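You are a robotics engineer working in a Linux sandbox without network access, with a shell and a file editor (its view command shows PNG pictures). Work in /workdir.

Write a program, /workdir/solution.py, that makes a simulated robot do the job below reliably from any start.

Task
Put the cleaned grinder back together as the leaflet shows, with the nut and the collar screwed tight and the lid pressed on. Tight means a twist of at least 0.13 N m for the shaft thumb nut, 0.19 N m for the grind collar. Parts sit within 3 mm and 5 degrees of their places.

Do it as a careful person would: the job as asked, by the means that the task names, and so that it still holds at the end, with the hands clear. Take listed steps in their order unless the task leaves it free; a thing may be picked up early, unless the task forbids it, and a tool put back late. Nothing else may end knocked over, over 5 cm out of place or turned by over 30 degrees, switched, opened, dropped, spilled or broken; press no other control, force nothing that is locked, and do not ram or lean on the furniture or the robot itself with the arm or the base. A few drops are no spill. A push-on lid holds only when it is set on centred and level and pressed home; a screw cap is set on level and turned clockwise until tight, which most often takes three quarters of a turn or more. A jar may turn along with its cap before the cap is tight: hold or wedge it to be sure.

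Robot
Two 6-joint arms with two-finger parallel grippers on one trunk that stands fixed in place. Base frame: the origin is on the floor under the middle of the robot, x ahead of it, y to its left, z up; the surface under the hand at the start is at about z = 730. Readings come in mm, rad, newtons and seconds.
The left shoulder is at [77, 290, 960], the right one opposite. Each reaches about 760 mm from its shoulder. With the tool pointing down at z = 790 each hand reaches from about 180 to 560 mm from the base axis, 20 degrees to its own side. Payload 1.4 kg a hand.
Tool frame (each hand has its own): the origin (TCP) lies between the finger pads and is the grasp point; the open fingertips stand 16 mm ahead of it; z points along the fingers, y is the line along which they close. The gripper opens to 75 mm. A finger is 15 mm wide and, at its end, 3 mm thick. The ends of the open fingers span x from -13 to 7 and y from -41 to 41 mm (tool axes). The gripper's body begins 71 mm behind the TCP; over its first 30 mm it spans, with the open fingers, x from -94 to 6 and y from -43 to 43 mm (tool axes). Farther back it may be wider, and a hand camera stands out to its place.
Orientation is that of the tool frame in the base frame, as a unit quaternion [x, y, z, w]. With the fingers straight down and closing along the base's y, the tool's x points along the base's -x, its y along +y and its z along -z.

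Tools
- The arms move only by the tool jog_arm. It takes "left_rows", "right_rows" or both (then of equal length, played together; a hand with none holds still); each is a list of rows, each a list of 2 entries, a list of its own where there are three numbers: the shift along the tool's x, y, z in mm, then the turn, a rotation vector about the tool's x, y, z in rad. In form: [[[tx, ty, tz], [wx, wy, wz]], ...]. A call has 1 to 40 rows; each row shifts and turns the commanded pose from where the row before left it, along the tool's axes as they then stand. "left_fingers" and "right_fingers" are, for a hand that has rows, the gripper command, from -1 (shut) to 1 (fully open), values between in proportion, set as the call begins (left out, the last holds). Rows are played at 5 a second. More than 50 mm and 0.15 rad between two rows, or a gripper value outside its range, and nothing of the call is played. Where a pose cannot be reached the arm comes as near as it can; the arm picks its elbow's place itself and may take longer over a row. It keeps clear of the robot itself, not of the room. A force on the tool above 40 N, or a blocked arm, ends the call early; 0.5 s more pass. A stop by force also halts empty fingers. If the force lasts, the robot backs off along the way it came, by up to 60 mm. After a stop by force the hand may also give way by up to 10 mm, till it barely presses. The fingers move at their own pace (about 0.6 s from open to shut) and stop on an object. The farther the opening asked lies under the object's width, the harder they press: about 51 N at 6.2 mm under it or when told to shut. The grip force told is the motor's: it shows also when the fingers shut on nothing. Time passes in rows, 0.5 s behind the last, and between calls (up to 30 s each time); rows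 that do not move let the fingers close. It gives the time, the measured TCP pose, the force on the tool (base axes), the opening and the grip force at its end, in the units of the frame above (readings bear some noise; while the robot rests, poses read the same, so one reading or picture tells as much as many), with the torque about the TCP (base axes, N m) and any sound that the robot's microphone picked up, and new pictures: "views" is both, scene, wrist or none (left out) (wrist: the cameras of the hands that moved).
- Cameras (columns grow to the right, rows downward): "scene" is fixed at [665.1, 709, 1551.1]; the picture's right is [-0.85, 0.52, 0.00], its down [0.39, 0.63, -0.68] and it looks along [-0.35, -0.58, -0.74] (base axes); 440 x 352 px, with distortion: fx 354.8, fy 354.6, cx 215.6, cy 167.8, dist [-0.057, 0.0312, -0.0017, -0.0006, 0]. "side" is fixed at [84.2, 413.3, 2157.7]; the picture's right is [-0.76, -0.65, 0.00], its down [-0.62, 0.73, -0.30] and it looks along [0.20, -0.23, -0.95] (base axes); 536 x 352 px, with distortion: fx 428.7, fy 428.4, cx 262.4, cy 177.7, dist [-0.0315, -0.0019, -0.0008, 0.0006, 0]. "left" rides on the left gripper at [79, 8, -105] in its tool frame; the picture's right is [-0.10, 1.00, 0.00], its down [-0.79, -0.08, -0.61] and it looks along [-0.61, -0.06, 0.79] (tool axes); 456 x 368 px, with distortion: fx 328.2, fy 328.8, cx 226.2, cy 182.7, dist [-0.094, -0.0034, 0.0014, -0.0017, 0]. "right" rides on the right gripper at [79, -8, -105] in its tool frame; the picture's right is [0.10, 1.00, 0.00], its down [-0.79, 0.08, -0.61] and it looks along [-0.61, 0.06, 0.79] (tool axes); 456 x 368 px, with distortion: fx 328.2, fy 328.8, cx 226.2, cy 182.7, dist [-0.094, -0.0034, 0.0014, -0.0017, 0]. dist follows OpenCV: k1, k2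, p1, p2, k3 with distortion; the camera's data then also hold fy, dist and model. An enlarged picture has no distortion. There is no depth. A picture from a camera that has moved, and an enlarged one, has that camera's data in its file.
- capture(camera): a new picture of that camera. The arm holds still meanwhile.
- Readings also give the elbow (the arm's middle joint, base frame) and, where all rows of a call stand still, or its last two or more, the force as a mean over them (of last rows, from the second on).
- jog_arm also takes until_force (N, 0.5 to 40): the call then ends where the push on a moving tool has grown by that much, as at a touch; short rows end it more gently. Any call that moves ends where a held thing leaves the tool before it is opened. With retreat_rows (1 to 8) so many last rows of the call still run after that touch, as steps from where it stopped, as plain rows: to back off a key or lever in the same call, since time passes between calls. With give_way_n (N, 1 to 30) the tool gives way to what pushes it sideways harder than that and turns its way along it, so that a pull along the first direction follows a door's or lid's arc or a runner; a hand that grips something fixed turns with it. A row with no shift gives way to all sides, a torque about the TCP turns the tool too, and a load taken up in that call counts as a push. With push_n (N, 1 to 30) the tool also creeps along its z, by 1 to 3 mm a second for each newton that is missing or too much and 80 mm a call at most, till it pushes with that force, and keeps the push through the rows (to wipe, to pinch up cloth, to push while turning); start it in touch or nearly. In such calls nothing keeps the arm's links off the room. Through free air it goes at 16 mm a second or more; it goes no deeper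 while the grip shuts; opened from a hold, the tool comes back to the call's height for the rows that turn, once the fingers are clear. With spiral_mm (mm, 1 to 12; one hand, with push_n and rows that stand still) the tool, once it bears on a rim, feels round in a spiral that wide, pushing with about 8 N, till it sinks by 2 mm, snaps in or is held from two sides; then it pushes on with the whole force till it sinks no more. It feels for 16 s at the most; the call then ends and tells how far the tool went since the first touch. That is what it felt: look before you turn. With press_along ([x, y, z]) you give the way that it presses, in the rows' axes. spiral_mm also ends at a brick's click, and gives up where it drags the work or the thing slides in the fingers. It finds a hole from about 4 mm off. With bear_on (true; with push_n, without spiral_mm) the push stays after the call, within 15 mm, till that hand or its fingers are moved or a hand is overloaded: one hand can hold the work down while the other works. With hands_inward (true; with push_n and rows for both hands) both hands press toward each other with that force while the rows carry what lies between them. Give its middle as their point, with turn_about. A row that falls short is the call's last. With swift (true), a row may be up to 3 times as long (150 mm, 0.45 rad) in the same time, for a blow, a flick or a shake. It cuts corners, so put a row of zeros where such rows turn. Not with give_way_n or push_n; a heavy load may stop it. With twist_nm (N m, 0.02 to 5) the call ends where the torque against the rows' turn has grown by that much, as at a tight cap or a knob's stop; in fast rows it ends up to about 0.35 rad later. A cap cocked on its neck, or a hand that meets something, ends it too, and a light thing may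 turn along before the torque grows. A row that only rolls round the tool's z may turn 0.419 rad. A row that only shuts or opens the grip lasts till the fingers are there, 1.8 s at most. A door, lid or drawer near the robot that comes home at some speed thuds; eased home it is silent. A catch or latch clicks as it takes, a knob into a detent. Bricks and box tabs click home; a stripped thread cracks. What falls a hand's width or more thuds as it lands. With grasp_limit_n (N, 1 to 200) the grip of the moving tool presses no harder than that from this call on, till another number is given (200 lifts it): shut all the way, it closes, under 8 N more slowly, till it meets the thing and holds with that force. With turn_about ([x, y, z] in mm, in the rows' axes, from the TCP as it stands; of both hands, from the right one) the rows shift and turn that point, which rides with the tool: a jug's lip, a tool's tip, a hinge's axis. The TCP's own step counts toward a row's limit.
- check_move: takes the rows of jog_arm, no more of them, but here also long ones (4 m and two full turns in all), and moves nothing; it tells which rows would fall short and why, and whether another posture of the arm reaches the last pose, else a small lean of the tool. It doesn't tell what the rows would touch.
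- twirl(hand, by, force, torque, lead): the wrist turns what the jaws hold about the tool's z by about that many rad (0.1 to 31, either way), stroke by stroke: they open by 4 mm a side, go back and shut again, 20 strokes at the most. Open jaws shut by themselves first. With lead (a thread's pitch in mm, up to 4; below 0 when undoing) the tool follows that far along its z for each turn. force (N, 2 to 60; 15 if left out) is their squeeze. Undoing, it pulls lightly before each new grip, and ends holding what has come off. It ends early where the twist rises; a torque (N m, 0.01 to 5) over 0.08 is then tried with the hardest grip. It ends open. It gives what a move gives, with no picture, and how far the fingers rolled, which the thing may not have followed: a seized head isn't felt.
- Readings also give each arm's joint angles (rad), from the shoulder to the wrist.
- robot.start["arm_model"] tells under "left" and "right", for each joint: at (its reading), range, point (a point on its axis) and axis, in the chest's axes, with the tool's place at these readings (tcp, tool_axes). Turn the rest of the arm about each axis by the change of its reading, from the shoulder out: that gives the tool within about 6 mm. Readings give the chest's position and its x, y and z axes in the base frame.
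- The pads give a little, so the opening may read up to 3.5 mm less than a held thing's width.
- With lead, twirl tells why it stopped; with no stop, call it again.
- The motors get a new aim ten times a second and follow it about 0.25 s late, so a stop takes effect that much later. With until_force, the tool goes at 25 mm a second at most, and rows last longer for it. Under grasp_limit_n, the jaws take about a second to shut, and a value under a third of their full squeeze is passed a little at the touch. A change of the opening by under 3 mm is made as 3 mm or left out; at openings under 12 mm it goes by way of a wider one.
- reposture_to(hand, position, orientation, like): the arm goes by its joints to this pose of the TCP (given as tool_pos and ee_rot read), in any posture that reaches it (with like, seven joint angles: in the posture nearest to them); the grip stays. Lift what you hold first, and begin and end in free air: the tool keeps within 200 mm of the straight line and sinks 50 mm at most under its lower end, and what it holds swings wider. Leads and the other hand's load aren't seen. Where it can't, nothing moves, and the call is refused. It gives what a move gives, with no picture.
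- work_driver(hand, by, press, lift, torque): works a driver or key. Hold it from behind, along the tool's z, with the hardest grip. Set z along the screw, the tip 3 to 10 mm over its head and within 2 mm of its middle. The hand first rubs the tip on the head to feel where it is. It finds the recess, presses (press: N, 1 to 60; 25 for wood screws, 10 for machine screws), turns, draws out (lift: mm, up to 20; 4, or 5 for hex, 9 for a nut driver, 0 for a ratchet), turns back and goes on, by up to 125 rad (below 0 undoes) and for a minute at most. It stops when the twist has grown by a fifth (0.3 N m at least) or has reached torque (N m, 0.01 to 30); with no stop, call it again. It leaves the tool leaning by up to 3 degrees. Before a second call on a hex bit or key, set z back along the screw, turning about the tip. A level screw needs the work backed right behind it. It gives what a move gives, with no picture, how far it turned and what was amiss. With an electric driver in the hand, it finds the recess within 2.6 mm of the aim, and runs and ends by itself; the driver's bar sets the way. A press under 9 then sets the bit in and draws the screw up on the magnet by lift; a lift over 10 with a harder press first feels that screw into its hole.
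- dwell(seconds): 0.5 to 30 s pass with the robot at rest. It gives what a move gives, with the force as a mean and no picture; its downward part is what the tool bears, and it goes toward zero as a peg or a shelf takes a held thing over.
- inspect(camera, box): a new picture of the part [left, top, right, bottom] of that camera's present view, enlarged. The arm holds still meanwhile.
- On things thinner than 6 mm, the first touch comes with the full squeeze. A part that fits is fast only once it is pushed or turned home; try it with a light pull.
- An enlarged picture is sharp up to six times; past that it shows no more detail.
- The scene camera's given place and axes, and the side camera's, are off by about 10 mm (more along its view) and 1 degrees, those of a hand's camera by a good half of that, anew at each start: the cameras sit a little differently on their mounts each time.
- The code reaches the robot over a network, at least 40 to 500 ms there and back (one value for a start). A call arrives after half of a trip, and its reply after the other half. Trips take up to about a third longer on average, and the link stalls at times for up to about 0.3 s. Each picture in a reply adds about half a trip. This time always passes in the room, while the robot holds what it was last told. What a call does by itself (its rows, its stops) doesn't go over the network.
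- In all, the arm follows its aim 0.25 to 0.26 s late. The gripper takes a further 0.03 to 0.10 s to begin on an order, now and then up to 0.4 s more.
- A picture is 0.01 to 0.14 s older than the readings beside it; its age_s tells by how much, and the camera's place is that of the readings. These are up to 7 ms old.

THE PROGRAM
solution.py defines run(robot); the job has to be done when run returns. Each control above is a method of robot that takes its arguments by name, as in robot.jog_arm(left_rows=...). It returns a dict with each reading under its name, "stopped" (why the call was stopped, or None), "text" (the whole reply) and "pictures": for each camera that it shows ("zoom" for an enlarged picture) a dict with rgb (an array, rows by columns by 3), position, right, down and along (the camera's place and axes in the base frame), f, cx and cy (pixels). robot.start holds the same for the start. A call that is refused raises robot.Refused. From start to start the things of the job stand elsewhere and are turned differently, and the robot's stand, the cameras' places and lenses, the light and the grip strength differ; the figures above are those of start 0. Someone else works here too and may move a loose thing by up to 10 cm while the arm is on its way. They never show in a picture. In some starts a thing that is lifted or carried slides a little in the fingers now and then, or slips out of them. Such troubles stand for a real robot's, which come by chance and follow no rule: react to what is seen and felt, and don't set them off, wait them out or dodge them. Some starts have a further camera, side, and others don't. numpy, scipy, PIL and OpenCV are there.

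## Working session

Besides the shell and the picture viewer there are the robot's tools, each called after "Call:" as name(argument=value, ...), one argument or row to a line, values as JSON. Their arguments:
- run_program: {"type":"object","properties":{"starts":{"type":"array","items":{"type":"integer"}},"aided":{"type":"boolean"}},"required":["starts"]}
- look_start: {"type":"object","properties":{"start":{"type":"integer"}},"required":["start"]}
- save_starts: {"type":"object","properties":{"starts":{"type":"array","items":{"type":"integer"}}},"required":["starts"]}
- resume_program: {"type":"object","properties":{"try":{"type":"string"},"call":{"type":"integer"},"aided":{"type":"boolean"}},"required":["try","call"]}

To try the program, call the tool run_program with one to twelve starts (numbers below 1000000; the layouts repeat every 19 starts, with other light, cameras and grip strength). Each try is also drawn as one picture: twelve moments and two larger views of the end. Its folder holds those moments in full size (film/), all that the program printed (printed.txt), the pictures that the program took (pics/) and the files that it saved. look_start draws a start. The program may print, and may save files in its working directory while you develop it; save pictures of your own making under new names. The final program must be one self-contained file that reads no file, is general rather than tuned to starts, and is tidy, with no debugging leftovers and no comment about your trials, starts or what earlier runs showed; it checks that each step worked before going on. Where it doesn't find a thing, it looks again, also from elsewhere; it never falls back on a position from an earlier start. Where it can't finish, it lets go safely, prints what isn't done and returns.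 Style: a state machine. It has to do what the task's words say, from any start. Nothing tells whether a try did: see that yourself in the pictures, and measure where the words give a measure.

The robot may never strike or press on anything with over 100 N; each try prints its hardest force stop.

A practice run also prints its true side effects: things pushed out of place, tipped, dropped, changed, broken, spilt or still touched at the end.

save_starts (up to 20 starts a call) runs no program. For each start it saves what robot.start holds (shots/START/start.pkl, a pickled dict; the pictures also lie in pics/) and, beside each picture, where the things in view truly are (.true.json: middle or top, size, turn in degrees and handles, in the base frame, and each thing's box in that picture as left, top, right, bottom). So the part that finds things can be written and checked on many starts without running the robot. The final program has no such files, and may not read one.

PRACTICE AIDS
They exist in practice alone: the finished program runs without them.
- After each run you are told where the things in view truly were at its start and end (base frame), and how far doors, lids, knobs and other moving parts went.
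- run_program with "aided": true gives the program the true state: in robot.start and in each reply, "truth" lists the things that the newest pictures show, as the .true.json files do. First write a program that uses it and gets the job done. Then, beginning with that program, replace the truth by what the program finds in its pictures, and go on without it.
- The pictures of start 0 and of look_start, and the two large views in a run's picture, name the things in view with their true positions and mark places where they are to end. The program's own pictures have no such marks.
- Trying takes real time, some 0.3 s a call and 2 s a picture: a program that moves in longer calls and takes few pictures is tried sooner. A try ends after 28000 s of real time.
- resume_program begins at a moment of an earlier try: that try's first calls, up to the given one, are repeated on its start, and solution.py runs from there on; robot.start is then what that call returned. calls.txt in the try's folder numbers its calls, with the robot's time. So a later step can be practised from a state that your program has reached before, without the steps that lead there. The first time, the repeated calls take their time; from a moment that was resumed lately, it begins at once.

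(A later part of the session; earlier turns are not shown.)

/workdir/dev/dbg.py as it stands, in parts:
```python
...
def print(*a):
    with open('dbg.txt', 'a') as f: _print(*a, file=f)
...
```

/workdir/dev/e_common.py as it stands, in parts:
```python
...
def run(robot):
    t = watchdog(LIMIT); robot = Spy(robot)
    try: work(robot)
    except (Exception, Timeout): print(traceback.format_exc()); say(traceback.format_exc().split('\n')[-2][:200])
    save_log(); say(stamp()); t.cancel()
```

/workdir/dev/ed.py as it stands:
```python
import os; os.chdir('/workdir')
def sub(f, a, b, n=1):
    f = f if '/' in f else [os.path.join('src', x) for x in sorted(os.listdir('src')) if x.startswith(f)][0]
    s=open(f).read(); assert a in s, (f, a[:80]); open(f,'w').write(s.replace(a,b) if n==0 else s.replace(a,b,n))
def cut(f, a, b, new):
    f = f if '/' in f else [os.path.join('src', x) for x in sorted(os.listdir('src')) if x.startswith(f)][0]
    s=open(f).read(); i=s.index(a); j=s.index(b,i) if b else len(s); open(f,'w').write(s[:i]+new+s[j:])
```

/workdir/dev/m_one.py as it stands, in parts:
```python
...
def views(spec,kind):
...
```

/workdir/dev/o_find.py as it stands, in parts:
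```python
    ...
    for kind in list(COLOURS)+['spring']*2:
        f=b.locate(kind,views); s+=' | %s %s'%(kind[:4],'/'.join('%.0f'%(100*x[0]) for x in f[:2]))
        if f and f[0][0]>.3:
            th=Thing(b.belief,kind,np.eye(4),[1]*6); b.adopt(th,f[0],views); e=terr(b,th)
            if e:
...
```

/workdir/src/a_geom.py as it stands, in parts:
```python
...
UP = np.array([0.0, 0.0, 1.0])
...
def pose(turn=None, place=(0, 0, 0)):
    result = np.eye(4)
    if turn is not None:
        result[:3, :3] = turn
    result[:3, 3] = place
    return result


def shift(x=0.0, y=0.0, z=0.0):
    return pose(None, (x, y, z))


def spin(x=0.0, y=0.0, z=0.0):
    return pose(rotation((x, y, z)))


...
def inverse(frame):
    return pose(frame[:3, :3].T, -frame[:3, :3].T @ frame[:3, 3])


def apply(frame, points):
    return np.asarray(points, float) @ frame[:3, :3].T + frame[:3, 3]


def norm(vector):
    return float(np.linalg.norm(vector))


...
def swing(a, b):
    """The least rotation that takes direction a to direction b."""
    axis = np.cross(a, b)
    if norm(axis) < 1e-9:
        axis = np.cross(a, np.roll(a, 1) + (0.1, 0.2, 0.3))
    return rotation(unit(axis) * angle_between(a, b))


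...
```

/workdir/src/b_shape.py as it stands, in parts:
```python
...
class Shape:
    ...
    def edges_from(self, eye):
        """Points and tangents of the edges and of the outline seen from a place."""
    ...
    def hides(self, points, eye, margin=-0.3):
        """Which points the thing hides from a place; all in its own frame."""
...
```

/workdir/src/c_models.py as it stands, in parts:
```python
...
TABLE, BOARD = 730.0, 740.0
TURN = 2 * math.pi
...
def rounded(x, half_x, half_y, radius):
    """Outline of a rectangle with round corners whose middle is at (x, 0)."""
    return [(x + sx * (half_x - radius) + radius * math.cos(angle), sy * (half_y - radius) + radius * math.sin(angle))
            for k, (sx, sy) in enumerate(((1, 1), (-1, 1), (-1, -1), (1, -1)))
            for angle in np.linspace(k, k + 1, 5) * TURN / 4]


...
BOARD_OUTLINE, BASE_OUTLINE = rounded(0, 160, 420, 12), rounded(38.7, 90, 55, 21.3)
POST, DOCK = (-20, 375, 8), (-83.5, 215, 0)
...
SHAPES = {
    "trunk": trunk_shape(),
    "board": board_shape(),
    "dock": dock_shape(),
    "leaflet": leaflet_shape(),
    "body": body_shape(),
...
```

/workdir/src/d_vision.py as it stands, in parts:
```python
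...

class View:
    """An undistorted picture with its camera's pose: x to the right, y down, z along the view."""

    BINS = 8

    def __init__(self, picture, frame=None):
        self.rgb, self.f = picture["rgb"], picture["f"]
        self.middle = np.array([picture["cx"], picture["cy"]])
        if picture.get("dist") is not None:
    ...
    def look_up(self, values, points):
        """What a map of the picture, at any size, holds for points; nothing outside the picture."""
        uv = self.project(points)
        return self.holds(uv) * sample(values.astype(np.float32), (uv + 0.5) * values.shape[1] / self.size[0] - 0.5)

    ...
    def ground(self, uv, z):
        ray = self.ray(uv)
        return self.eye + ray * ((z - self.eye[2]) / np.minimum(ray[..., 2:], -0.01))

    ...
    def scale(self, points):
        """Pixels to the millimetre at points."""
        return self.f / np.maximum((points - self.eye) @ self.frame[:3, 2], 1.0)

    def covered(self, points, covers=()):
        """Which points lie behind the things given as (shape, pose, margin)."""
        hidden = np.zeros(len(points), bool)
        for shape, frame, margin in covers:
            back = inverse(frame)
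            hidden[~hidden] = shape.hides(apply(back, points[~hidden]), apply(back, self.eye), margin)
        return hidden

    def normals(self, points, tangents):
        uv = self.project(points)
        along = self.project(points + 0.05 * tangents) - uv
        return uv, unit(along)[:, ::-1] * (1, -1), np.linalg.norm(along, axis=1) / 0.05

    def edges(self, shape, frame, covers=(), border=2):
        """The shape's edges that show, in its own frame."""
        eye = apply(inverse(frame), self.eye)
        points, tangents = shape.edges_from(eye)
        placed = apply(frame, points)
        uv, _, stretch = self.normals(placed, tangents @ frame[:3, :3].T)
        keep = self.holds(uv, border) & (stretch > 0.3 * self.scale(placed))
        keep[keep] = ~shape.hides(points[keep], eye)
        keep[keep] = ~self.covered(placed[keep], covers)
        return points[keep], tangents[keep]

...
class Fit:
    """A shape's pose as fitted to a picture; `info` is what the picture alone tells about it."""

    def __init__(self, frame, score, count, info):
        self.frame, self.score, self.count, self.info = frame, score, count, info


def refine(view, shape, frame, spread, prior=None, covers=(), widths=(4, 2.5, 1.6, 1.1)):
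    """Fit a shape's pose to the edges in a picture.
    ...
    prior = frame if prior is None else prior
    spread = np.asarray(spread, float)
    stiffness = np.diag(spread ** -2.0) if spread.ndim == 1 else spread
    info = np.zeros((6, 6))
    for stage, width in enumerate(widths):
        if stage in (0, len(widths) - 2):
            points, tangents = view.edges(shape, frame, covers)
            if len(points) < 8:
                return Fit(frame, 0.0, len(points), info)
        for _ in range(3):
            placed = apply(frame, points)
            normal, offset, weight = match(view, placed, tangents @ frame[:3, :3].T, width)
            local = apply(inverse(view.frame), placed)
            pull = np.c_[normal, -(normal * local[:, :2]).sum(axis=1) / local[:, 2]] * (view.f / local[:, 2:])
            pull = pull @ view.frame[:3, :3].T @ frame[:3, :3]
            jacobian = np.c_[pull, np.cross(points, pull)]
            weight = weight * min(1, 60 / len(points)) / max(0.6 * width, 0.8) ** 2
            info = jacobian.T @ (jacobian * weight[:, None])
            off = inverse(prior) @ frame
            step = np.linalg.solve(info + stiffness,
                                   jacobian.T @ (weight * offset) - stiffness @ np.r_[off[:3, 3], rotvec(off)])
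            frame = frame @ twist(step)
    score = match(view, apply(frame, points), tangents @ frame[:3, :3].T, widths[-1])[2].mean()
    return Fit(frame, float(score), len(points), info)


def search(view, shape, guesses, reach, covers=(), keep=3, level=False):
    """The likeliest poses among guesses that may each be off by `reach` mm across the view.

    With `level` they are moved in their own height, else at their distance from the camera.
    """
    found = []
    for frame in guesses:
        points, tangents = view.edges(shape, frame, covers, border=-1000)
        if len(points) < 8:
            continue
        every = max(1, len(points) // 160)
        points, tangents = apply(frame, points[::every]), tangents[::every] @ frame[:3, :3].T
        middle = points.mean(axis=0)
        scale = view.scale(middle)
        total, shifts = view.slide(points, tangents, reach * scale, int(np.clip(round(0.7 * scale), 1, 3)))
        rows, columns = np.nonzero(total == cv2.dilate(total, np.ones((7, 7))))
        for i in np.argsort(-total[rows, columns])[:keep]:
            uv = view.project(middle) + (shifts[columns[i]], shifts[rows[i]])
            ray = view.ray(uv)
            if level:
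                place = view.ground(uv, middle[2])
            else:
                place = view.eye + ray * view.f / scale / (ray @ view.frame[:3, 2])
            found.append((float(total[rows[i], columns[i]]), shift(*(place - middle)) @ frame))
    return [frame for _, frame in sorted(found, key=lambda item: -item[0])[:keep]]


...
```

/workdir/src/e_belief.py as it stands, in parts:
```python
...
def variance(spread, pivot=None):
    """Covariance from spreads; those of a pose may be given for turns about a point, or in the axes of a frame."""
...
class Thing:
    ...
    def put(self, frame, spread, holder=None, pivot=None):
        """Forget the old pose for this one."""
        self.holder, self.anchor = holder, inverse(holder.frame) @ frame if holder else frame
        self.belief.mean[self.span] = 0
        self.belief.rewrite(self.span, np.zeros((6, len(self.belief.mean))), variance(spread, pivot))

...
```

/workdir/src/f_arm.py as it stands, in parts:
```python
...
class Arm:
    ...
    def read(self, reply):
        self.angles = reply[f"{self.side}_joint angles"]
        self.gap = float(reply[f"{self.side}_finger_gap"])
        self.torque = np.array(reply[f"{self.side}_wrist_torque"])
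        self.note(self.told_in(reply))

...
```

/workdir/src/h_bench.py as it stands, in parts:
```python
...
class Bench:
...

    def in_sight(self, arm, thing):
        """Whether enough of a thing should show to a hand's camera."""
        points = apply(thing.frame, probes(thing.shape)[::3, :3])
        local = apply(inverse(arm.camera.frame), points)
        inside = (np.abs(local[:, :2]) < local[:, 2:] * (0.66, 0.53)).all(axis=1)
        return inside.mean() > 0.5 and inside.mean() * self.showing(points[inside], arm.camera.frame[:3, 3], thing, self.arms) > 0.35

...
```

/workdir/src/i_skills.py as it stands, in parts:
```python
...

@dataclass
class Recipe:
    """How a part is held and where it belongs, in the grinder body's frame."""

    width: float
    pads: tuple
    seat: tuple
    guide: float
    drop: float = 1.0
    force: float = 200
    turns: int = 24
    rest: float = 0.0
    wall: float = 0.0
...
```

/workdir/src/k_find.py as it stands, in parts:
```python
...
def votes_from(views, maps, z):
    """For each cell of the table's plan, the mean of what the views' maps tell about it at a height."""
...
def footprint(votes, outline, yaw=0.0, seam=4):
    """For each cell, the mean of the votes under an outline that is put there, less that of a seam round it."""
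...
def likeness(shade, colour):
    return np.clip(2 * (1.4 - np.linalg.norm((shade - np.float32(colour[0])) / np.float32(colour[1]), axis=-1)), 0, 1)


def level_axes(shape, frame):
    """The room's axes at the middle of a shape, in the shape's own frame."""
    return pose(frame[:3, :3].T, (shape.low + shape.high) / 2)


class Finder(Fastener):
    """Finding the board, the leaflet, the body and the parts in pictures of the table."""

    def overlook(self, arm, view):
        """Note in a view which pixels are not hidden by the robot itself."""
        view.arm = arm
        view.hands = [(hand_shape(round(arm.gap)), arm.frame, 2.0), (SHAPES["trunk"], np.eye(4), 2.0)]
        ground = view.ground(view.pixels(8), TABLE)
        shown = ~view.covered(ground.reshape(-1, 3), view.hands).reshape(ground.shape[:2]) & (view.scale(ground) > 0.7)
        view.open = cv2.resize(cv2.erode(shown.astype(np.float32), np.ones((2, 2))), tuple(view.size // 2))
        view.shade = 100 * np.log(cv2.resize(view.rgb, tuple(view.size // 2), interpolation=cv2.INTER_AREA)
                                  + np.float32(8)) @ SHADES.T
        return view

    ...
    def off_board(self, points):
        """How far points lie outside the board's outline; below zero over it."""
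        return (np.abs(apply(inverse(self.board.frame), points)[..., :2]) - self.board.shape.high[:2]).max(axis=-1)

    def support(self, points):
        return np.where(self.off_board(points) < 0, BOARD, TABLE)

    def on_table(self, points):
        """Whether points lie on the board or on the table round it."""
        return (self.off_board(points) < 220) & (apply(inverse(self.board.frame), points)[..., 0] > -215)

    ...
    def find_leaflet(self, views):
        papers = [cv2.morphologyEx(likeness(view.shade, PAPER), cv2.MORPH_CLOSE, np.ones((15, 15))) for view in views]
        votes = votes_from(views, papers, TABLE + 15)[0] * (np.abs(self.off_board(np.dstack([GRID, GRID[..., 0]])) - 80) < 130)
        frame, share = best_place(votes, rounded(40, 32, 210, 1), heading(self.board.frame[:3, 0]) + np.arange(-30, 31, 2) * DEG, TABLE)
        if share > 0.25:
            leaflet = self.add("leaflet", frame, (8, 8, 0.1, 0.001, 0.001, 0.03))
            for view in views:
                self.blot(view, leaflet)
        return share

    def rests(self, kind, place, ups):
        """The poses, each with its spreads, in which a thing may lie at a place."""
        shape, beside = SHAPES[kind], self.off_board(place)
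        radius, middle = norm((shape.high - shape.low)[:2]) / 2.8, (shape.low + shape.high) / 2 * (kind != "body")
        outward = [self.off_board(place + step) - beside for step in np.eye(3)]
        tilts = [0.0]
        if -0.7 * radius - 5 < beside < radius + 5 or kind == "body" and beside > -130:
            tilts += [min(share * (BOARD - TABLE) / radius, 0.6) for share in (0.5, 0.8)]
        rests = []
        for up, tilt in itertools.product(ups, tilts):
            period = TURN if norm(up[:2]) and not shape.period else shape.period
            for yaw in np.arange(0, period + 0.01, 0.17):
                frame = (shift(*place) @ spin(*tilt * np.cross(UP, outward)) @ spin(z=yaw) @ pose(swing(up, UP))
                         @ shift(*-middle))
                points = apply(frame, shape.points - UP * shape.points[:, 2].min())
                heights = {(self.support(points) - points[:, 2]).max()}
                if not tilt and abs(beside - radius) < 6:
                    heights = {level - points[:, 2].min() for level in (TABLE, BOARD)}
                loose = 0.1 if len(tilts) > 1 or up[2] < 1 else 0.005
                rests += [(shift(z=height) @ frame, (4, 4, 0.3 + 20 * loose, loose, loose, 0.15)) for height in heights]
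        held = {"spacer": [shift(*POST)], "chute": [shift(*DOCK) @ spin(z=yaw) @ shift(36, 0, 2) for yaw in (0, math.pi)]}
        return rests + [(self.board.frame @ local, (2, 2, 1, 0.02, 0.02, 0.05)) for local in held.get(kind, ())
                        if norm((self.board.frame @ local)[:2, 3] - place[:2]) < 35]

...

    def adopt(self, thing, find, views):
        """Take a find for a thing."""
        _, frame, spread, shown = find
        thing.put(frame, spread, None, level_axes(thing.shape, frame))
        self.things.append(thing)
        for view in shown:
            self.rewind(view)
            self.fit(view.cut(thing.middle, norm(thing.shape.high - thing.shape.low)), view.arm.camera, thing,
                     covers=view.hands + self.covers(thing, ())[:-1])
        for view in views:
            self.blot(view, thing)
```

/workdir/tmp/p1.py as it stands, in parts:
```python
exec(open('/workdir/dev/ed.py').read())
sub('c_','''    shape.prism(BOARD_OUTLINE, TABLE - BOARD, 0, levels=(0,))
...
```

View /workdir/tmp/a.png

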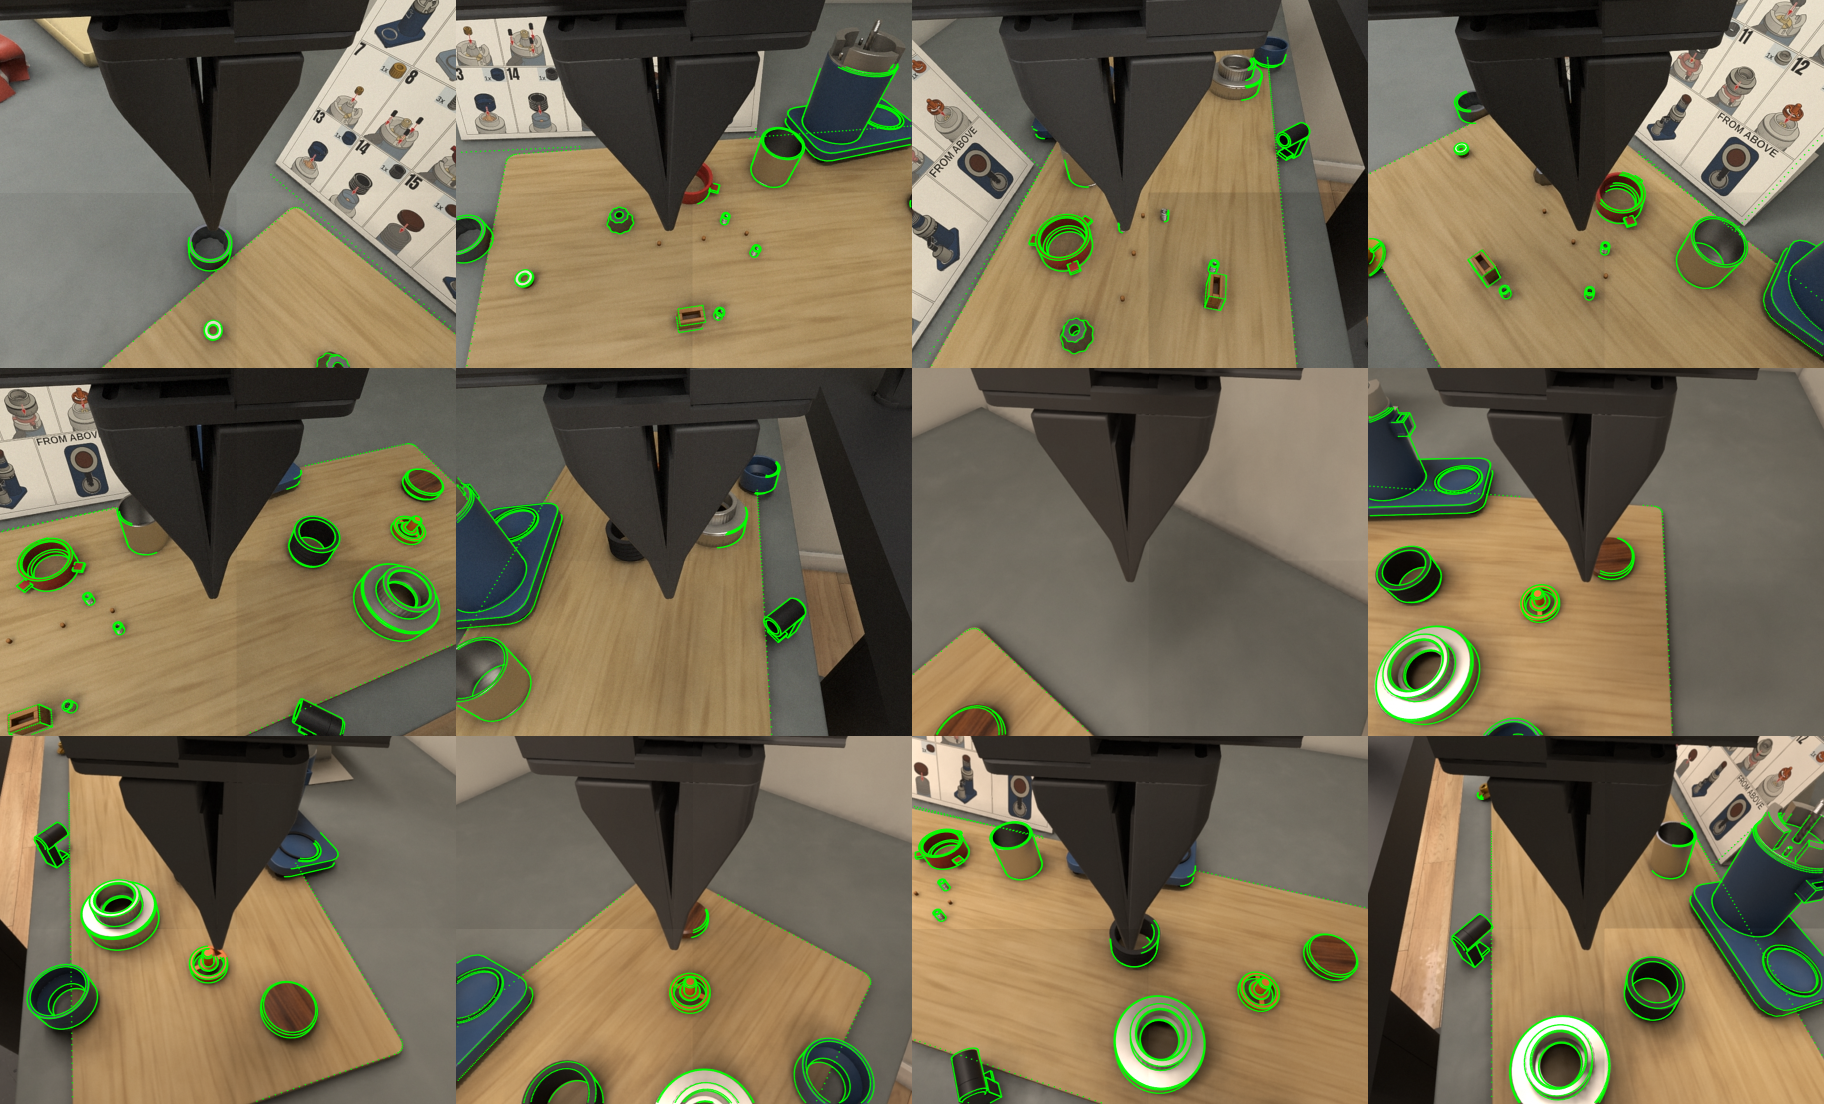

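View /workdir/tmp/b.png

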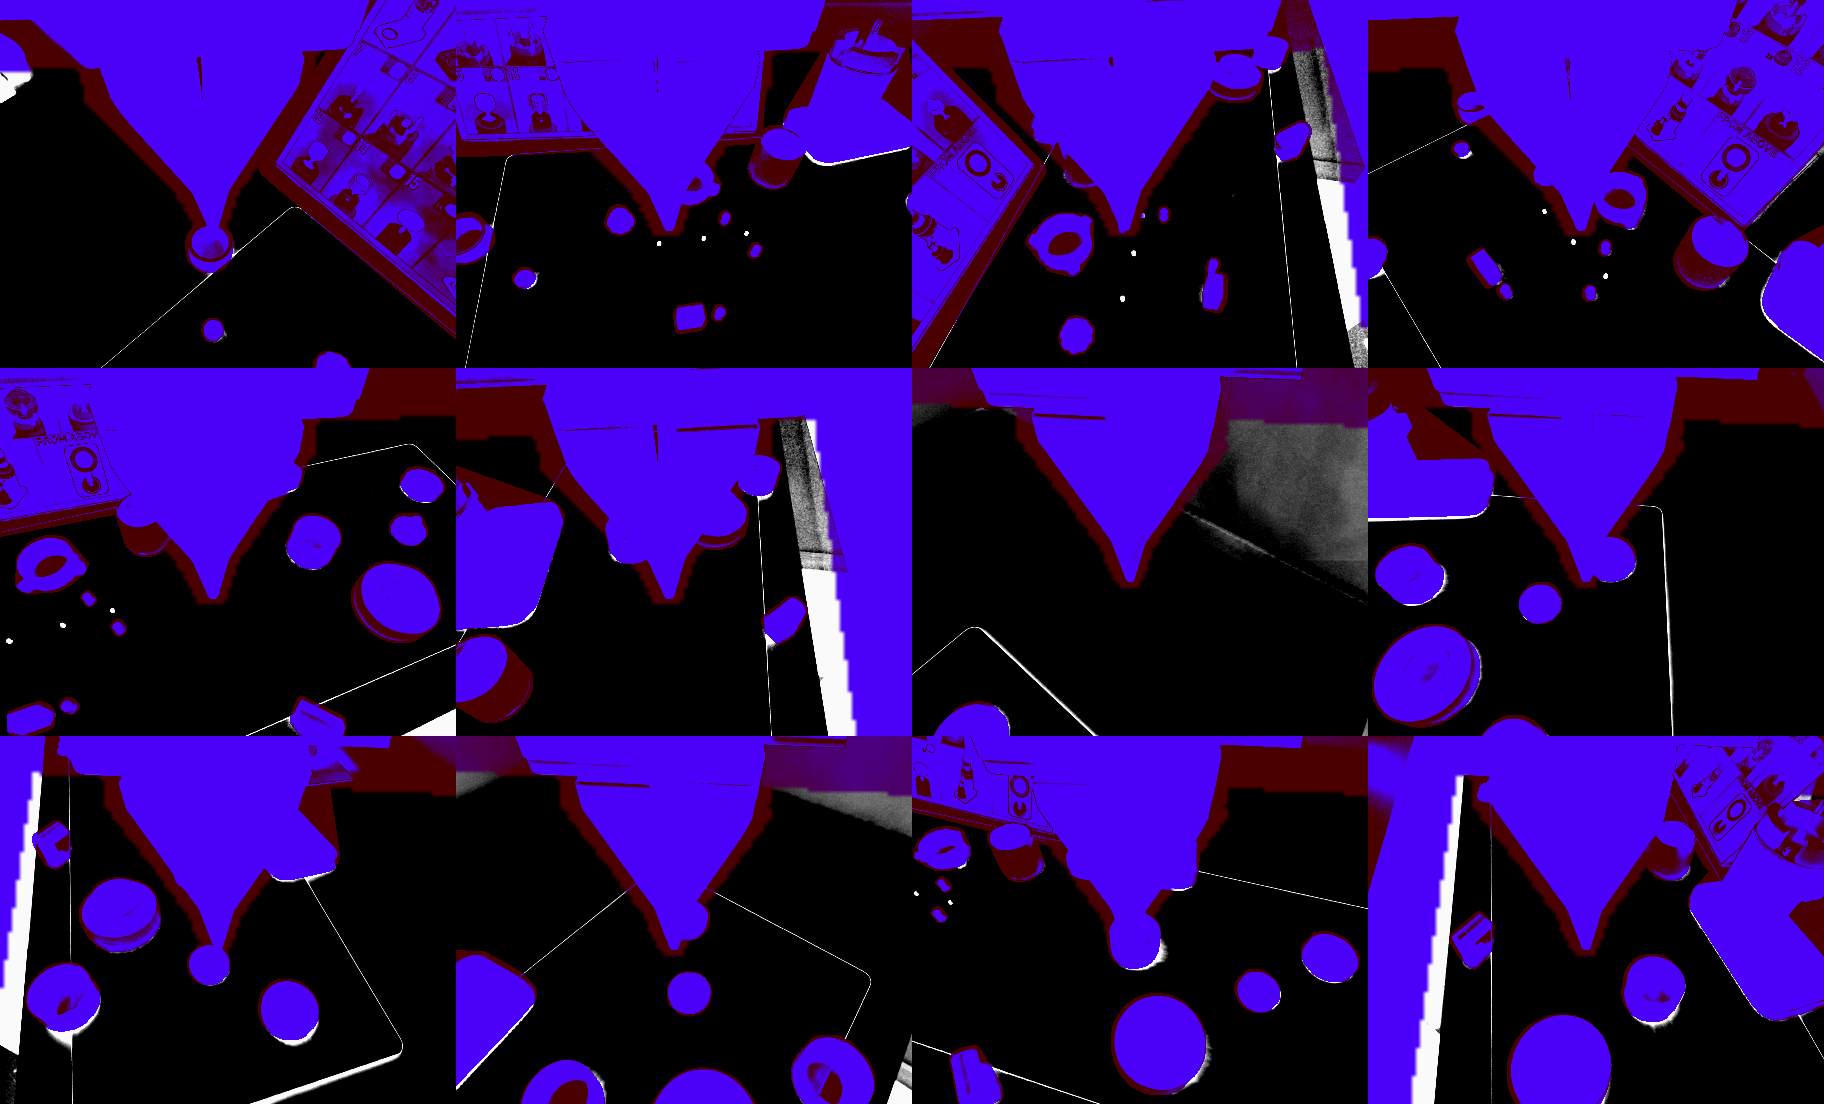

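```bash
cd /workdir; cat > tmp/pr.py <<'EOF'
import cProfile,pstats,sys
sys.argv=['x','8']
cProfile.run(open('/workdir/dev/o_find.py').read().replace("s+=' | %s %s'","print(kind,[(round(x[0],2),x[1][:3,3].round() if x[0] else 0) for x in f],round(time.time()-t1)); s+=' | %s %s'"),'/tmp/prof')
pstats.Stats('/tmp/prof').sort_stats('cumtime').print_stats(22)
EOF
timeout 500 python3 tmp/pr.py | cut -c1-220
```

```text
body [(np.float64(0.57), array([552.,   3., 734.])), (np.float64(0.56), array([551.,   4., 734.])), (np.float64(0.52), array([548.,   9., 739.])), (np.float64(0.5), array([549.,   6., 737.])), (np.float64(0.19), array([5
carrier [(np.float64(0.54), array([484., 232., 739.]))] 60
hopper [(np.float64(0.6), array([ 241., -234.,  744.])), (np.float64(0.15), array([ 236., -217.,  738.])), (np.float64(0.08), array([ 228., -252.,  738.]))] 63
guard [(np.float64(0.62), array([ 391., -228.,  740.]))] 64
collar [(np.float64(0.61), array([ 303., -133.,  740.])), (np.float64(0.16), array([407., -81., 740.])), (np.float64(0.13), array([507., 110., 740.])), (np.float64(0.11), array([203.,  27., 741.]))] 69
bellows [(np.float64(0.47), array([408., -78., 741.])), (np.float64(0.16), array([441., 486., 739.])), (np.float64(0.16), array([420., -68., 740.])), (np.float64(0.13), array([531.,  85., 740.])), (np.float64(0.11), arra
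cup [(np.float64(0.5), array([493., 117., 740.])), (np.float64(0.15), array([546., 143., 740.])), (np.float64(0.14), array([181.,  30., 730.])), (np.float64(0.12), array([249.,  14., 739.])), (np.float64(0.07), array([18
lid [(np.float64(0.55), array([ 457., -307.,  741.]))] 77
ring [(np.float64(0.59), array([440., 489., 733.])), (np.float64(0.17), array([221.,  37., 740.])), (np.float64(0.1), array([191.,  34., 730.])), (np.float64(0.09), array([172., -34., 730.])), (np.float64(0.07), array([4
chute [(np.float64(0.7), array([239.,  36., 768.])), (np.float64(0.68), array([238.,  36., 769.])), (np.float64(0.23), array([192., 235., 770.])), (np.float64(0.19), array([176., 194., 734.])), (np.float64(0.1), array([ 
sweeper [(np.float64(0.68), array([237., 356., 740.]))] 127
cone [(np.float64(0.68), array([442., 322., 740.])), (np.float64(0.56), array([ 244., -223.,  740.])), (np.float64(0.22), array([ 236., -257.,  738.])), (np.float64(0.17), array([381., 418., 740.])), (np.float64(0.07), a
nut [] 130
spacer [(np.float64(0.73), array([383., 420., 749.]))] 130
spring [(np.float64(0.73), array([320., 230., 740.])), (np.float64(0.62), array([382., 173., 740.])), (np.float64(0.57), array([428., 197., 740.])), (np.float64(0.29), array([ 234., -201.,  740.])), (np.float64(0.23), ar
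spring [(np.float64(0.62), array([382., 173., 740.])), (np.float64(0.57), array([428., 197., 740.])), (np.float64(0.29), array([ 234., -201.,  740.])), (np.float64(0.23), array([258., 119., 745.])), (np.float64(0.21), ar
spring [(np.float64(0.57), array([427., 197., 740.])), (np.float64(0.29), array([ 234., -201.,  740.])), (np.float64(0.23), array([258., 119., 745.])), (np.float64(0.21), array([ 234., -265.,  740.])), (np.float64(0.1), 
8 leaf 0.55  | body 57/56 | carr 54 | hopp 60/15 | guar 62 | coll 61/16 | bell 47/16 | cup 50/15 | lid 55 | ring 59/17 | chut 70/68 | swee 68 | cone 68/56 | nut  MISSING | spac 73 | spri 73/62 | spri 62/57 | spri 57/29 5
Fri Jan  1 09:56:45 2027    /tmp/prof

         48431246 function calls (48412822 primitive calls) in 140.620 seconds

   Ordered by: cumulative time
   List reduced from 2549 to 22 due to restriction <22>

   ncalls  tottime  percall  cumtime  percall filename:lineno(function)
    416/1    0.006    0.000  140.627  140.627 {built-in method builtins.exec}
       17    0.044    0.003  120.248    7.073 /workdir/src/k_find.py:201(locate)
       65    0.064    0.001  118.029    1.816 /workdir/src/k_find.py:173(examine)
     7991    0.615    0.000   88.697    0.011 /workdir/src/d_vision.py:96(edges)
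    93991    9.419    0.000   82.146    0.001 /workdir/src/b_shape.py:170(hides)
   319917   13.248    0.000   66.236    0.000 /workdir/src/b_shape.py:143(distance)
      750    0.634    0.001   64.258    0.086 /workdir/src/d_vision.py:202(search)
     1271    0.976    0.001   56.084    0.044 /workdir/src/d_vision.py:171(refine)
     8003    0.905    0.000   27.645    0.003 /workdir/src/d_vision.py:83(covered)
  2357296   26.273    0.000   26.273    0.000 /workdir/src/b_shape.py:20(beyond)
    16510    0.551    0.000   25.781    0.002 /workdir/src/d_vision.py:154(match)
    16510    7.890    0.000   22.844    0.001 /workdir/src/d_vision.py:140(crests)
  2938086   20.790    0.000   20.790    0.000 {method 'reduce' of 'numpy.ufunc' objects}
       57    0.012    0.000   15.851    0.278 /workdir/src/h_bench.py:100(fit)
   704772    8.819    0.000   14.512    0.000 /workdir/src/b_shape.py:37(distance)
   476460    3.606    0.000   14.133    0.000 /workdir/src/b_shape.py:93(distance)
       16    0.002    0.000   13.574    0.848 /workdir/src/k_find.py:217(adopt)
    40915    0.043    0.000   11.758    0.000 {method 'mean' of 'numpy.ndarray' objects}
   228312    2.249    0.000    8.014    0.000 /workdir/src/b_shape.py:115(distance)
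     4123    3.195    0.001    7.453    0.002 /workdir/src/d_vision.py:127(slide)
```

```bash
cd /workdir; cat > tmp/p2.py <<'EOF'
exec(open('/workdir/dev/ed.py').read())
cut('d_','    def covered(self','    def normals','''    def covered(self, points, covers):
        """Which points lie behind the things given as (shape, pose, margin)."""
        return hidden_by(covers, points, self.eye)

''')
sub('d_','''class View:''','''def hidden_by(covers, points, eye):
    """Which points are hidden from a place by things given as (shape, pose, margin)."""
    hidden = np.zeros(len(points), bool)
    if not len(points):
        return hidden
    start = points.mean(axis=0)
    ray, width = eye - start, np.linalg.norm(points - start, axis=1).max()
    for shape, frame, margin in covers:
        middle = apply(frame, (shape.low + shape.high) / 2) - start
        if norm(middle - ray * min(max(middle @ ray / (ray @ ray), 0), 1)) < width + norm(shape.high - shape.low) / 2:
            back = inverse(frame)
            hidden[~hidden] = shape.hides(apply(back, points[~hidden]), apply(back, eye), margin)
    return hidden


class View:''')
cut('d_','    def covered(self','    def normals','')
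sub('d_','self.covered(placed[keep], covers)','hidden_by(covers, placed[keep], self.eye)')
sub('k_','view.covered(ground.reshape(-1, 3), view.hands)','hidden_by(view.hands, ground.reshape(-1, 3), view.eye)')
cut('h_','        hidden = np.zeros(len(points), bool)','    def in_sight','''        return 1 - hidden_by(self.covers(but, hands), points, eye).mean()

''')
sub('d_','''    def edges(self, shape, frame, covers=(), border=2):
        """The shape's edges that show, in its own frame."""
        eye = apply(inverse(frame), self.eye)
        points, tangents = shape.edges_from(eye)
''','''    def edges(self, shape, frame, covers=(), border=2, most=700):
        """The shape's edges that show, in its own frame."""
        eye = apply(inverse(frame), self.eye)
        points, tangents = shape.edges_from(eye)
''')
sub('d_','''        keep[keep] = ~shape.hides(''','''        keep &= np.cumsum(keep) % (1 + keep.sum() // most) == 0
        keep[keep] = ~shape.hides(''')
sub('d_','''        points, tangents = view.edges(shape, frame, covers, border=-1000)
        if len(points) < 8:
            continue
        every = max(1, len(points) // 160)
        points, tangents = apply(frame, points[::every]), tangents[::every] @ frame[:3, :3].T
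''','''        points, tangents = view.edges(shape, frame, covers, -reach * view.scale(frame[:3, 3]), 350)
        if len(points) < 8:
            continue
        points, tangents = apply(frame, points), tangents @ frame[:3, :3].T
''')
sub('d_','most=700','most=1500')
cut('k_','    def rests(self','    def adopt','''    def rests(self, kind, place, ups, yaws=None):
        """The poses, each with its spreads, in which a thing may lie at a place."""
        shape, beside = SHAPES[kind], self.off_board(place)
        radius, middle = norm((shape.high - shape.low)[:2]) / 2.8, (shape.low + shape.high) / 2 * (kind != "body")
        outward = [self.off_board(place + step) - beside for step in np.eye(3)]
        tilts = [0.0]
        if -0.7 * radius - 5 < beside < radius + 5 or kind == "body" and beside > -130:
            tilts += [min(share * (BOARD - TABLE) / radius, 0.6) for share in (0.5, 0.8)]
        rests = []
        for up, tilt in itertools.product(ups, tilts):
            period = TURN if norm(up[:2]) and not shape.period else shape.period
            for yaw in np.arange(0, period + 0.01, 0.22) if yaws is None else yaws:
                frame = (shift(*place) @ spin(*tilt * np.cross(UP, outward)) @ spin(z=yaw) @ pose(swing(up, UP))
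                         @ shift(*-middle))
                points = apply(frame, shape.points - UP * shape.points[:, 2].min())
                heights = {(self.support(points) - points[:, 2]).max()}
                if not tilt and abs(beside - radius) < 6:
                    heights = {level - points[:, 2].min() for level in (TABLE, BOARD)}
                loose = 0.1 if len(tilts) > 1 or up[2] < 1 else 0.005
                rests += [(shift(z=height) @ frame, (4, 4, 0.3 + 20 * loose, loose, loose, 0.15)) for height in heights]
        held = {"spacer": [shift(*POST)], "chute": [shift(*DOCK) @ spin(z=yaw) @ shift(36, 0, 2) for yaw in (0, math.pi)]}
        return rests + [(self.board.frame @ local, (2, 2, 1, 0.02, 0.02, 0.05)) for local in held.get(kind, ())
                        if norm((self.board.frame @ local)[:2, 3] - place[:2]) < 35]

    def examine(self, kind, place, views, likes, rests):
        """Try a thing's shape at a place in the views that show it best."""
        shape = SHAPES[kind]
        size = norm(shape.high - shape.low) / 2
        around = place + 0.5 * size * np.vstack([np.eye(3), -np.eye(3), np.zeros(3)])
        worths = np.array([view.look_up(view.open, around).mean() ** 3 * view.scale(place) for view in views])
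        chosen = [i for i in np.argsort(worths)[:-4:-1] if worths[i] > 0.25 * worths.max()]
        cuts = {i: views[i].cut(place, 1.3 * size + 20) for i in chosen}
        covers = {i: views[i].hands + self.covers(hands=())[:-1] for i in chosen}
        tints = {i: cv2.dilate(likes[i] * views[i].open, np.ones((5, 5))) for i in chosen}

        def judge(i, start, frame, spread):
            stiffness = np.linalg.inv(variance(spread, level_axes(shape, frame)))
            fit = refine(cuts[i], shape, start, stiffness, frame, covers[i])
            tint = views[i].look_up(tints[i], apply(fit.frame, fit.points)).sum() / max(fit.count, 1)
            return (fit.score - 1 / math.sqrt(fit.count + 4)) * (0.3 + 0.7 * tint), fit.frame, spread

        best = Find(0.0, place)
        if not chosen:
            return best
        firsts = []
        for frame in search(cuts[chosen[0]], shape, [rest[0] for rest in rests], 7 + 0.25 * size, covers[chosen[0]],
                            4 + len(rests) // 25, True):
            rest = min(rests, key=lambda rest: abs(rest[0][2, 3] - frame[2, 3]) + norm(rest[0][:3, :3] - frame[:3, :3]))
            firsts.append(judge(chosen[0], frame, frame, rest[1]))
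        for merit, frame, spread in sorted(firsts, key=lambda first: -first[0])[:2 + len(rests) // 60]:
            merits = [judge(i, (search(cuts[i], shape, [frame], 4, covers[i], 1) or [frame])[0], frame, spread)[0]
                      for i in chosen[1:]]
            merit = np.average([merit] + merits, weights=worths[chosen])
            if merit > best.merit:
                best = Find(merit, place, frame, spread, [views[i] for i in chosen])
        return best

    def locate(self, kind, views, fallen=False):
        """The likeliest find of one kind of thing in the views."""
        shape, best = SHAPES[kind], Find(0.0, None)
        radius, height = (42, 70) if kind == "body" else (min((shape.high - shape.low)[:2]) / 2, shape.high[2] / 2)
        ups = [UP] + (CHUTE_UPS if kind == "chute" else FALLEN_UPS if fallen else [])
        likes = [view.odd * likeness(view.shade, COLOURS[kind]) for view in views]
        cells = np.dstack([GRID, GRID[..., 0]])
        cells[..., 2] = self.support(cells) + height
        rates = footprint(votes_from(views, likes, cells[..., 2])[0], rounded(0, *[radius - 2] * 3), 0, 2) * self.on_table(cells)
        bases = None
        if kind == "body":
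            yaws, votes = np.arange(0, TURN, 0.1), votes_from(views, likes, BOARD + 20)[0]
            bases = np.array([footprint(votes, BASE_OUTLINE, yaw) for yaw in yaws]).reshape(len(yaws), -1)
            rates = rates + bases.max(axis=0).reshape(rates.shape)
        least = max(0.06, 0.4 * rates.max())
        for _ in range(6):
            peak = rates.argmax()
            if rates.max() < least or best.merit > 0.48:
                break
            place = cells.reshape(-1, 3)[peak]
            rates[np.linalg.norm(GRID - place[:2], axis=-1) < radius + 8] = 0
            rests = self.rests(kind, place, ups, None if bases is None else yaws[np.argsort(-bases[:, peak])[:5]])
            best = max(self.examine(kind, place, views, likes, rests), best, key=lambda find: find.merit)
        return best

''')
sub('k_','''        _, frame, spread, shown = find
        thing.put(frame, spread, None, level_axes(thing.shape, frame))''','''        thing.put(find.frame, find.spread, None, level_axes(thing.shape, find.frame))''')
sub('k_','for view in shown:\n            self.rewind','for view in find.views:\n            self.rewind')
sub('k_','''class Finder(''','''@dataclass
class Find:
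    """What came of trying a shape at a place."""

    merit: float
    place: np.ndarray
    frame: np.ndarray = None
    spread: tuple = None
    views: list = None


class Finder(''')
sub('k_','rounded(40, 32, 210, 1)','rounded(28, 32, 210, 1)')
sub('d_','''    def __init__(self, frame, score, count, info):
        self.frame, self.score, self.count, self.info = frame, score, count, info''','''    def __init__(self, frame, score, points, info):
        self.frame, self.score, self.points, self.count, self.info = frame, score, points, len(points), info''')
sub('d_','Fit(frame, 0.0, len(points), info)','Fit(frame, 0.0, points, info)')
sub('d_','Fit(frame, float(score), len(points), info)','Fit(frame, float(score), points, info)')
sub('dev/o_find.py',"'/'.join('%.0f'%(100*x[0]) for x in f[:2])","'%.0f'%(100*f.merit)")
sub('dev/o_find.py',"if f and f[0][0]>.3","if f.merit>.3")
sub('dev/o_find.py',"f[0],views","f,views")
EOF
python3 tmp/p2.py; export OMP_NUM_THREADS=1 OPENBLAS_NUM_THREADS=1; (timeout 570 python3 dev/o_find.py 1,10,11,13,14,15,18,2,3,4 > tmp/f1.txt 2>&1 &  timeout 570 python3 dev/o_find.py 5,7,0,17,20,24,26,32,6,8 > tmp/f2.txt 2>&1; wait); cat tmp/f1.txt tmp/f2.txt
```

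```text
1 leaf 0.48  | body 20 MISSING | carr 50 | hopp 45 | guar 53 | coll 39 | bell 30 !![ 7. 12.  4.] t6/0 | cup 33 | lid 47 | ring 70 | chut 18 MISSING | swee 75 | cone 60 | nut 75 | spac 71 | spri 59 | spri 63 | spri 45 !![ 82. -74.   0.] t0/0 5 42
10 leaf 0.52  | body 46 | carr 68 | hopp 69 | guar 73 !![-9. -6.  7.] t24/25 | coll 61 | bell 73 | cup 47 | lid 52 | ring 66 !![ 4. -7.  2.] t0/0 | chut 48 | swee 69 | cone 66 | nut 75 | spac 76 | spri 67 | spri 60 | spri 46 !![ -31. -173.    0.] t0/0 5 43
11 leaf 0.53  | body 45 | carr 72 | hopp 48 | guar 67 | coll 63 | bell 49 | cup 58 | lid 51 | ring 70 | chut 35 !![-10.   2.  -4.] t100/23 | swee 75 | cone 72 | nut 67 | spac 79 | spri 73 | spri 65 | spri 67 5 34
13 leaf 0.65  | body 49 | carr 74 | hopp 42 | guar 75 | coll 65 | bell 53 !![ 1. -9.  7.] t0/0 | cup 18 MISSING | lid 39 | ring 70 | chut 44 | swee 65 | cone 71 | nut 48 | spac 29 MISSING | spri 62 | spri 75 | spri 69 5 41
14 leaf 0.53  | body 47 | carr 72 | hopp 62 | guar 53 | coll 61 | bell 48 | cup 51 | lid 56 | ring 22 MISSING | chut 48 | swee 80 | cone 18 MISSING | nut 79 | spac 29 MISSING | spri 60 | spri 70 | spri 65 4 35
15 leaf 0.54  | body 51 | carr 69 | hopp 62 | guar 58 | coll 55 | bell 53 | cup 59 | lid 54 | ring 79 | chut 62 | swee 78 | cone 79 | nut 77 | spac 76 | spri 62 | spri 63 | spri 62 4 21
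18 leaf 0.55  | body 54 | carr 75 | hopp 63 | guar 79 | coll 68 | bell 52 | cup 47 | lid 58 | ring 24 MISSING | chut 27 MISSING | swee 77 | cone 26 MISSING | nut 78 | spac 24 MISSING | spri 66 | spri 44 | spri 50 3 25
2 leaf 0.54  | body 45 | carr 63 | hopp 48 | guar 76 | coll 63 | bell 49 | cup 48 | lid 60 | ring 26 MISSING | chut 61 | swee 71 | cone 61 | nut 72 | spac 26 MISSING | spri 58 | spri 55 | spri 61 4 29
3 leaf 0.60  | body 15 MISSING | carr 72 | hopp 62 | guar 68 | coll 59 | bell 45 | cup 52 | lid 51 | ring 72 | chut 35 !![-0.  4.  5.] t34/23 | swee 79 | cone 68 | nut 76 | spac 76 | spri 62 | spri 52 !![ -38. -310.   -0.] t0/0 | spri 63 5 28
4 leaf 0.42  | body 59 | carr 71 | hopp 66 | guar 59 | coll 57 | bell 65 | cup 50 | lid 59 | ring 60 | chut 46 | swee 75 | cone 76 | nut 75 | spac 77 | spri 58 | spri 64 | spri 63 3 17
5 leaf 0.52  | body 54 | carr 69 | hopp 56 | guar 72 | coll 62 | bell 53 | cup 53 | lid 61 | ring 30 !![ 282. -317.   -5.] t0/14 | chut 24 MISSING | swee 75 | cone 68 | nut 78 | spac 77 | spri 62 | spri 64 | spri 67 5 22
7 leaf 0.67  | body 47 | carr 61 | hopp 68 | guar 41 | coll 70 | bell 48 | cup 40 | lid 62 | ring 26 MISSING | chut 52 | swee 51 !![-1. -6.  9.] t2/0 | cone 19 MISSING | nut 71 | spac 26 MISSING | spri 62 | spri 68 | spri 57 4 33
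0 leaf 0.63  | body 49 | carr 63 | hopp 56 | guar 67 | coll 58 | bell 66 | cup 44 | lid 60 | ring 59 | chut 38 !![ 4. -1.  3.] t15/23 | swee 68 | cone 20 MISSING | nut 71 | spac 30 !![284. -82. -18.] t0/0 | spri 65 | spri 65 | spri 63 5 28
17 leaf 0.56  | body 45 | carr 59 | hopp 65 | guar 54 | coll 63 | bell 44 | cup 45 | lid 62 | ring 16 MISSING | chut 65 | swee 63 | cone 64 | nut 69 | spac 29 MISSING | spri 52 | spri 52 | spri 64 5 41
20 leaf 0.49  | body 39 | carr 62 | hopp 61 | guar 69 | coll 54 | bell 60 | cup 49 | lid 61 | ring 68 | chut 44 !![-7. 12.  3.] t46/23 | swee 73 | cone 59 | nut 76 | spac 70 | spri 58 | spri 60 | spri 64 5 38
24 leaf 0.48  | body 53 | carr 68 | hopp 57 | guar 75 | coll 68 | bell 54 | cup 53 | lid 60 | ring 63 | chut 67 | swee 76 | cone 67 | nut 41 | spac 76 | spri 63 | spri 65 | spri 64 4 21
26 leaf 0.66  | body 47 | carr 62 | hopp 67 | guar 71 | coll 69 | bell 46 | cup 38 | lid 63 | ring 25 MISSING | chut 50 | swee 52 !![-1. -7. 10.] t1/0 | cone 64 | nut 66 | spac 25 MISSING | spri 62 | spri 69 | spri 51 3 37
32 leaf 0.63  | body 45 | carr 73 | hopp 36 | guar 72 | coll 59 | bell 55 | cup 17 MISSING | lid 44 | ring 68 | chut 51 | swee 83 | cone 25 MISSING | nut 74 | spac 27 MISSING | spri 68 | spri 64 | spri 75 3 22
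6 leaf 0.61  | body 47 | carr 51 | hopp 58 | guar 63 | coll 58 | bell 47 | cup 46 | lid 58 | ring 22 MISSING | chut 57 | swee 66 | cone 23 MISSING | nut 76 | spac 23 MISSING | spri 64 | spri 66 | spri 62 4 31
8 leaf 0.56  | body 53 | carr 53 | hopp 58 | guar 61 | coll 60 | bell 45 | cup 45 | lid 55 | ring 56 | chut 69 | swee 67 | cone 67 | nut 0 MISSING | spac 74 | spri 62 | spri 57 | spri 73 4 17
```

```bash
cd /workdir; export OMP_NUM_THREADS=1 OPENBLAS_NUM_THREADS=1; timeout 570 python3 dev/o_find.py 1
```

```text
1 leaf 0.48  | body 20 MISSING | carr 50 | hopp 45 | guar 53 | coll 39 | bell 30 !![ 7. 12.  4.] t6/0 | cup 33 | lid 47 | ring 70 | chut 18 MISSING | swee 75 | cone 60 | nut 75 | spac 71 | spri 59 | spri 63 | spri 45 !![ 82. -74.   0.] t0/0 4 34
```

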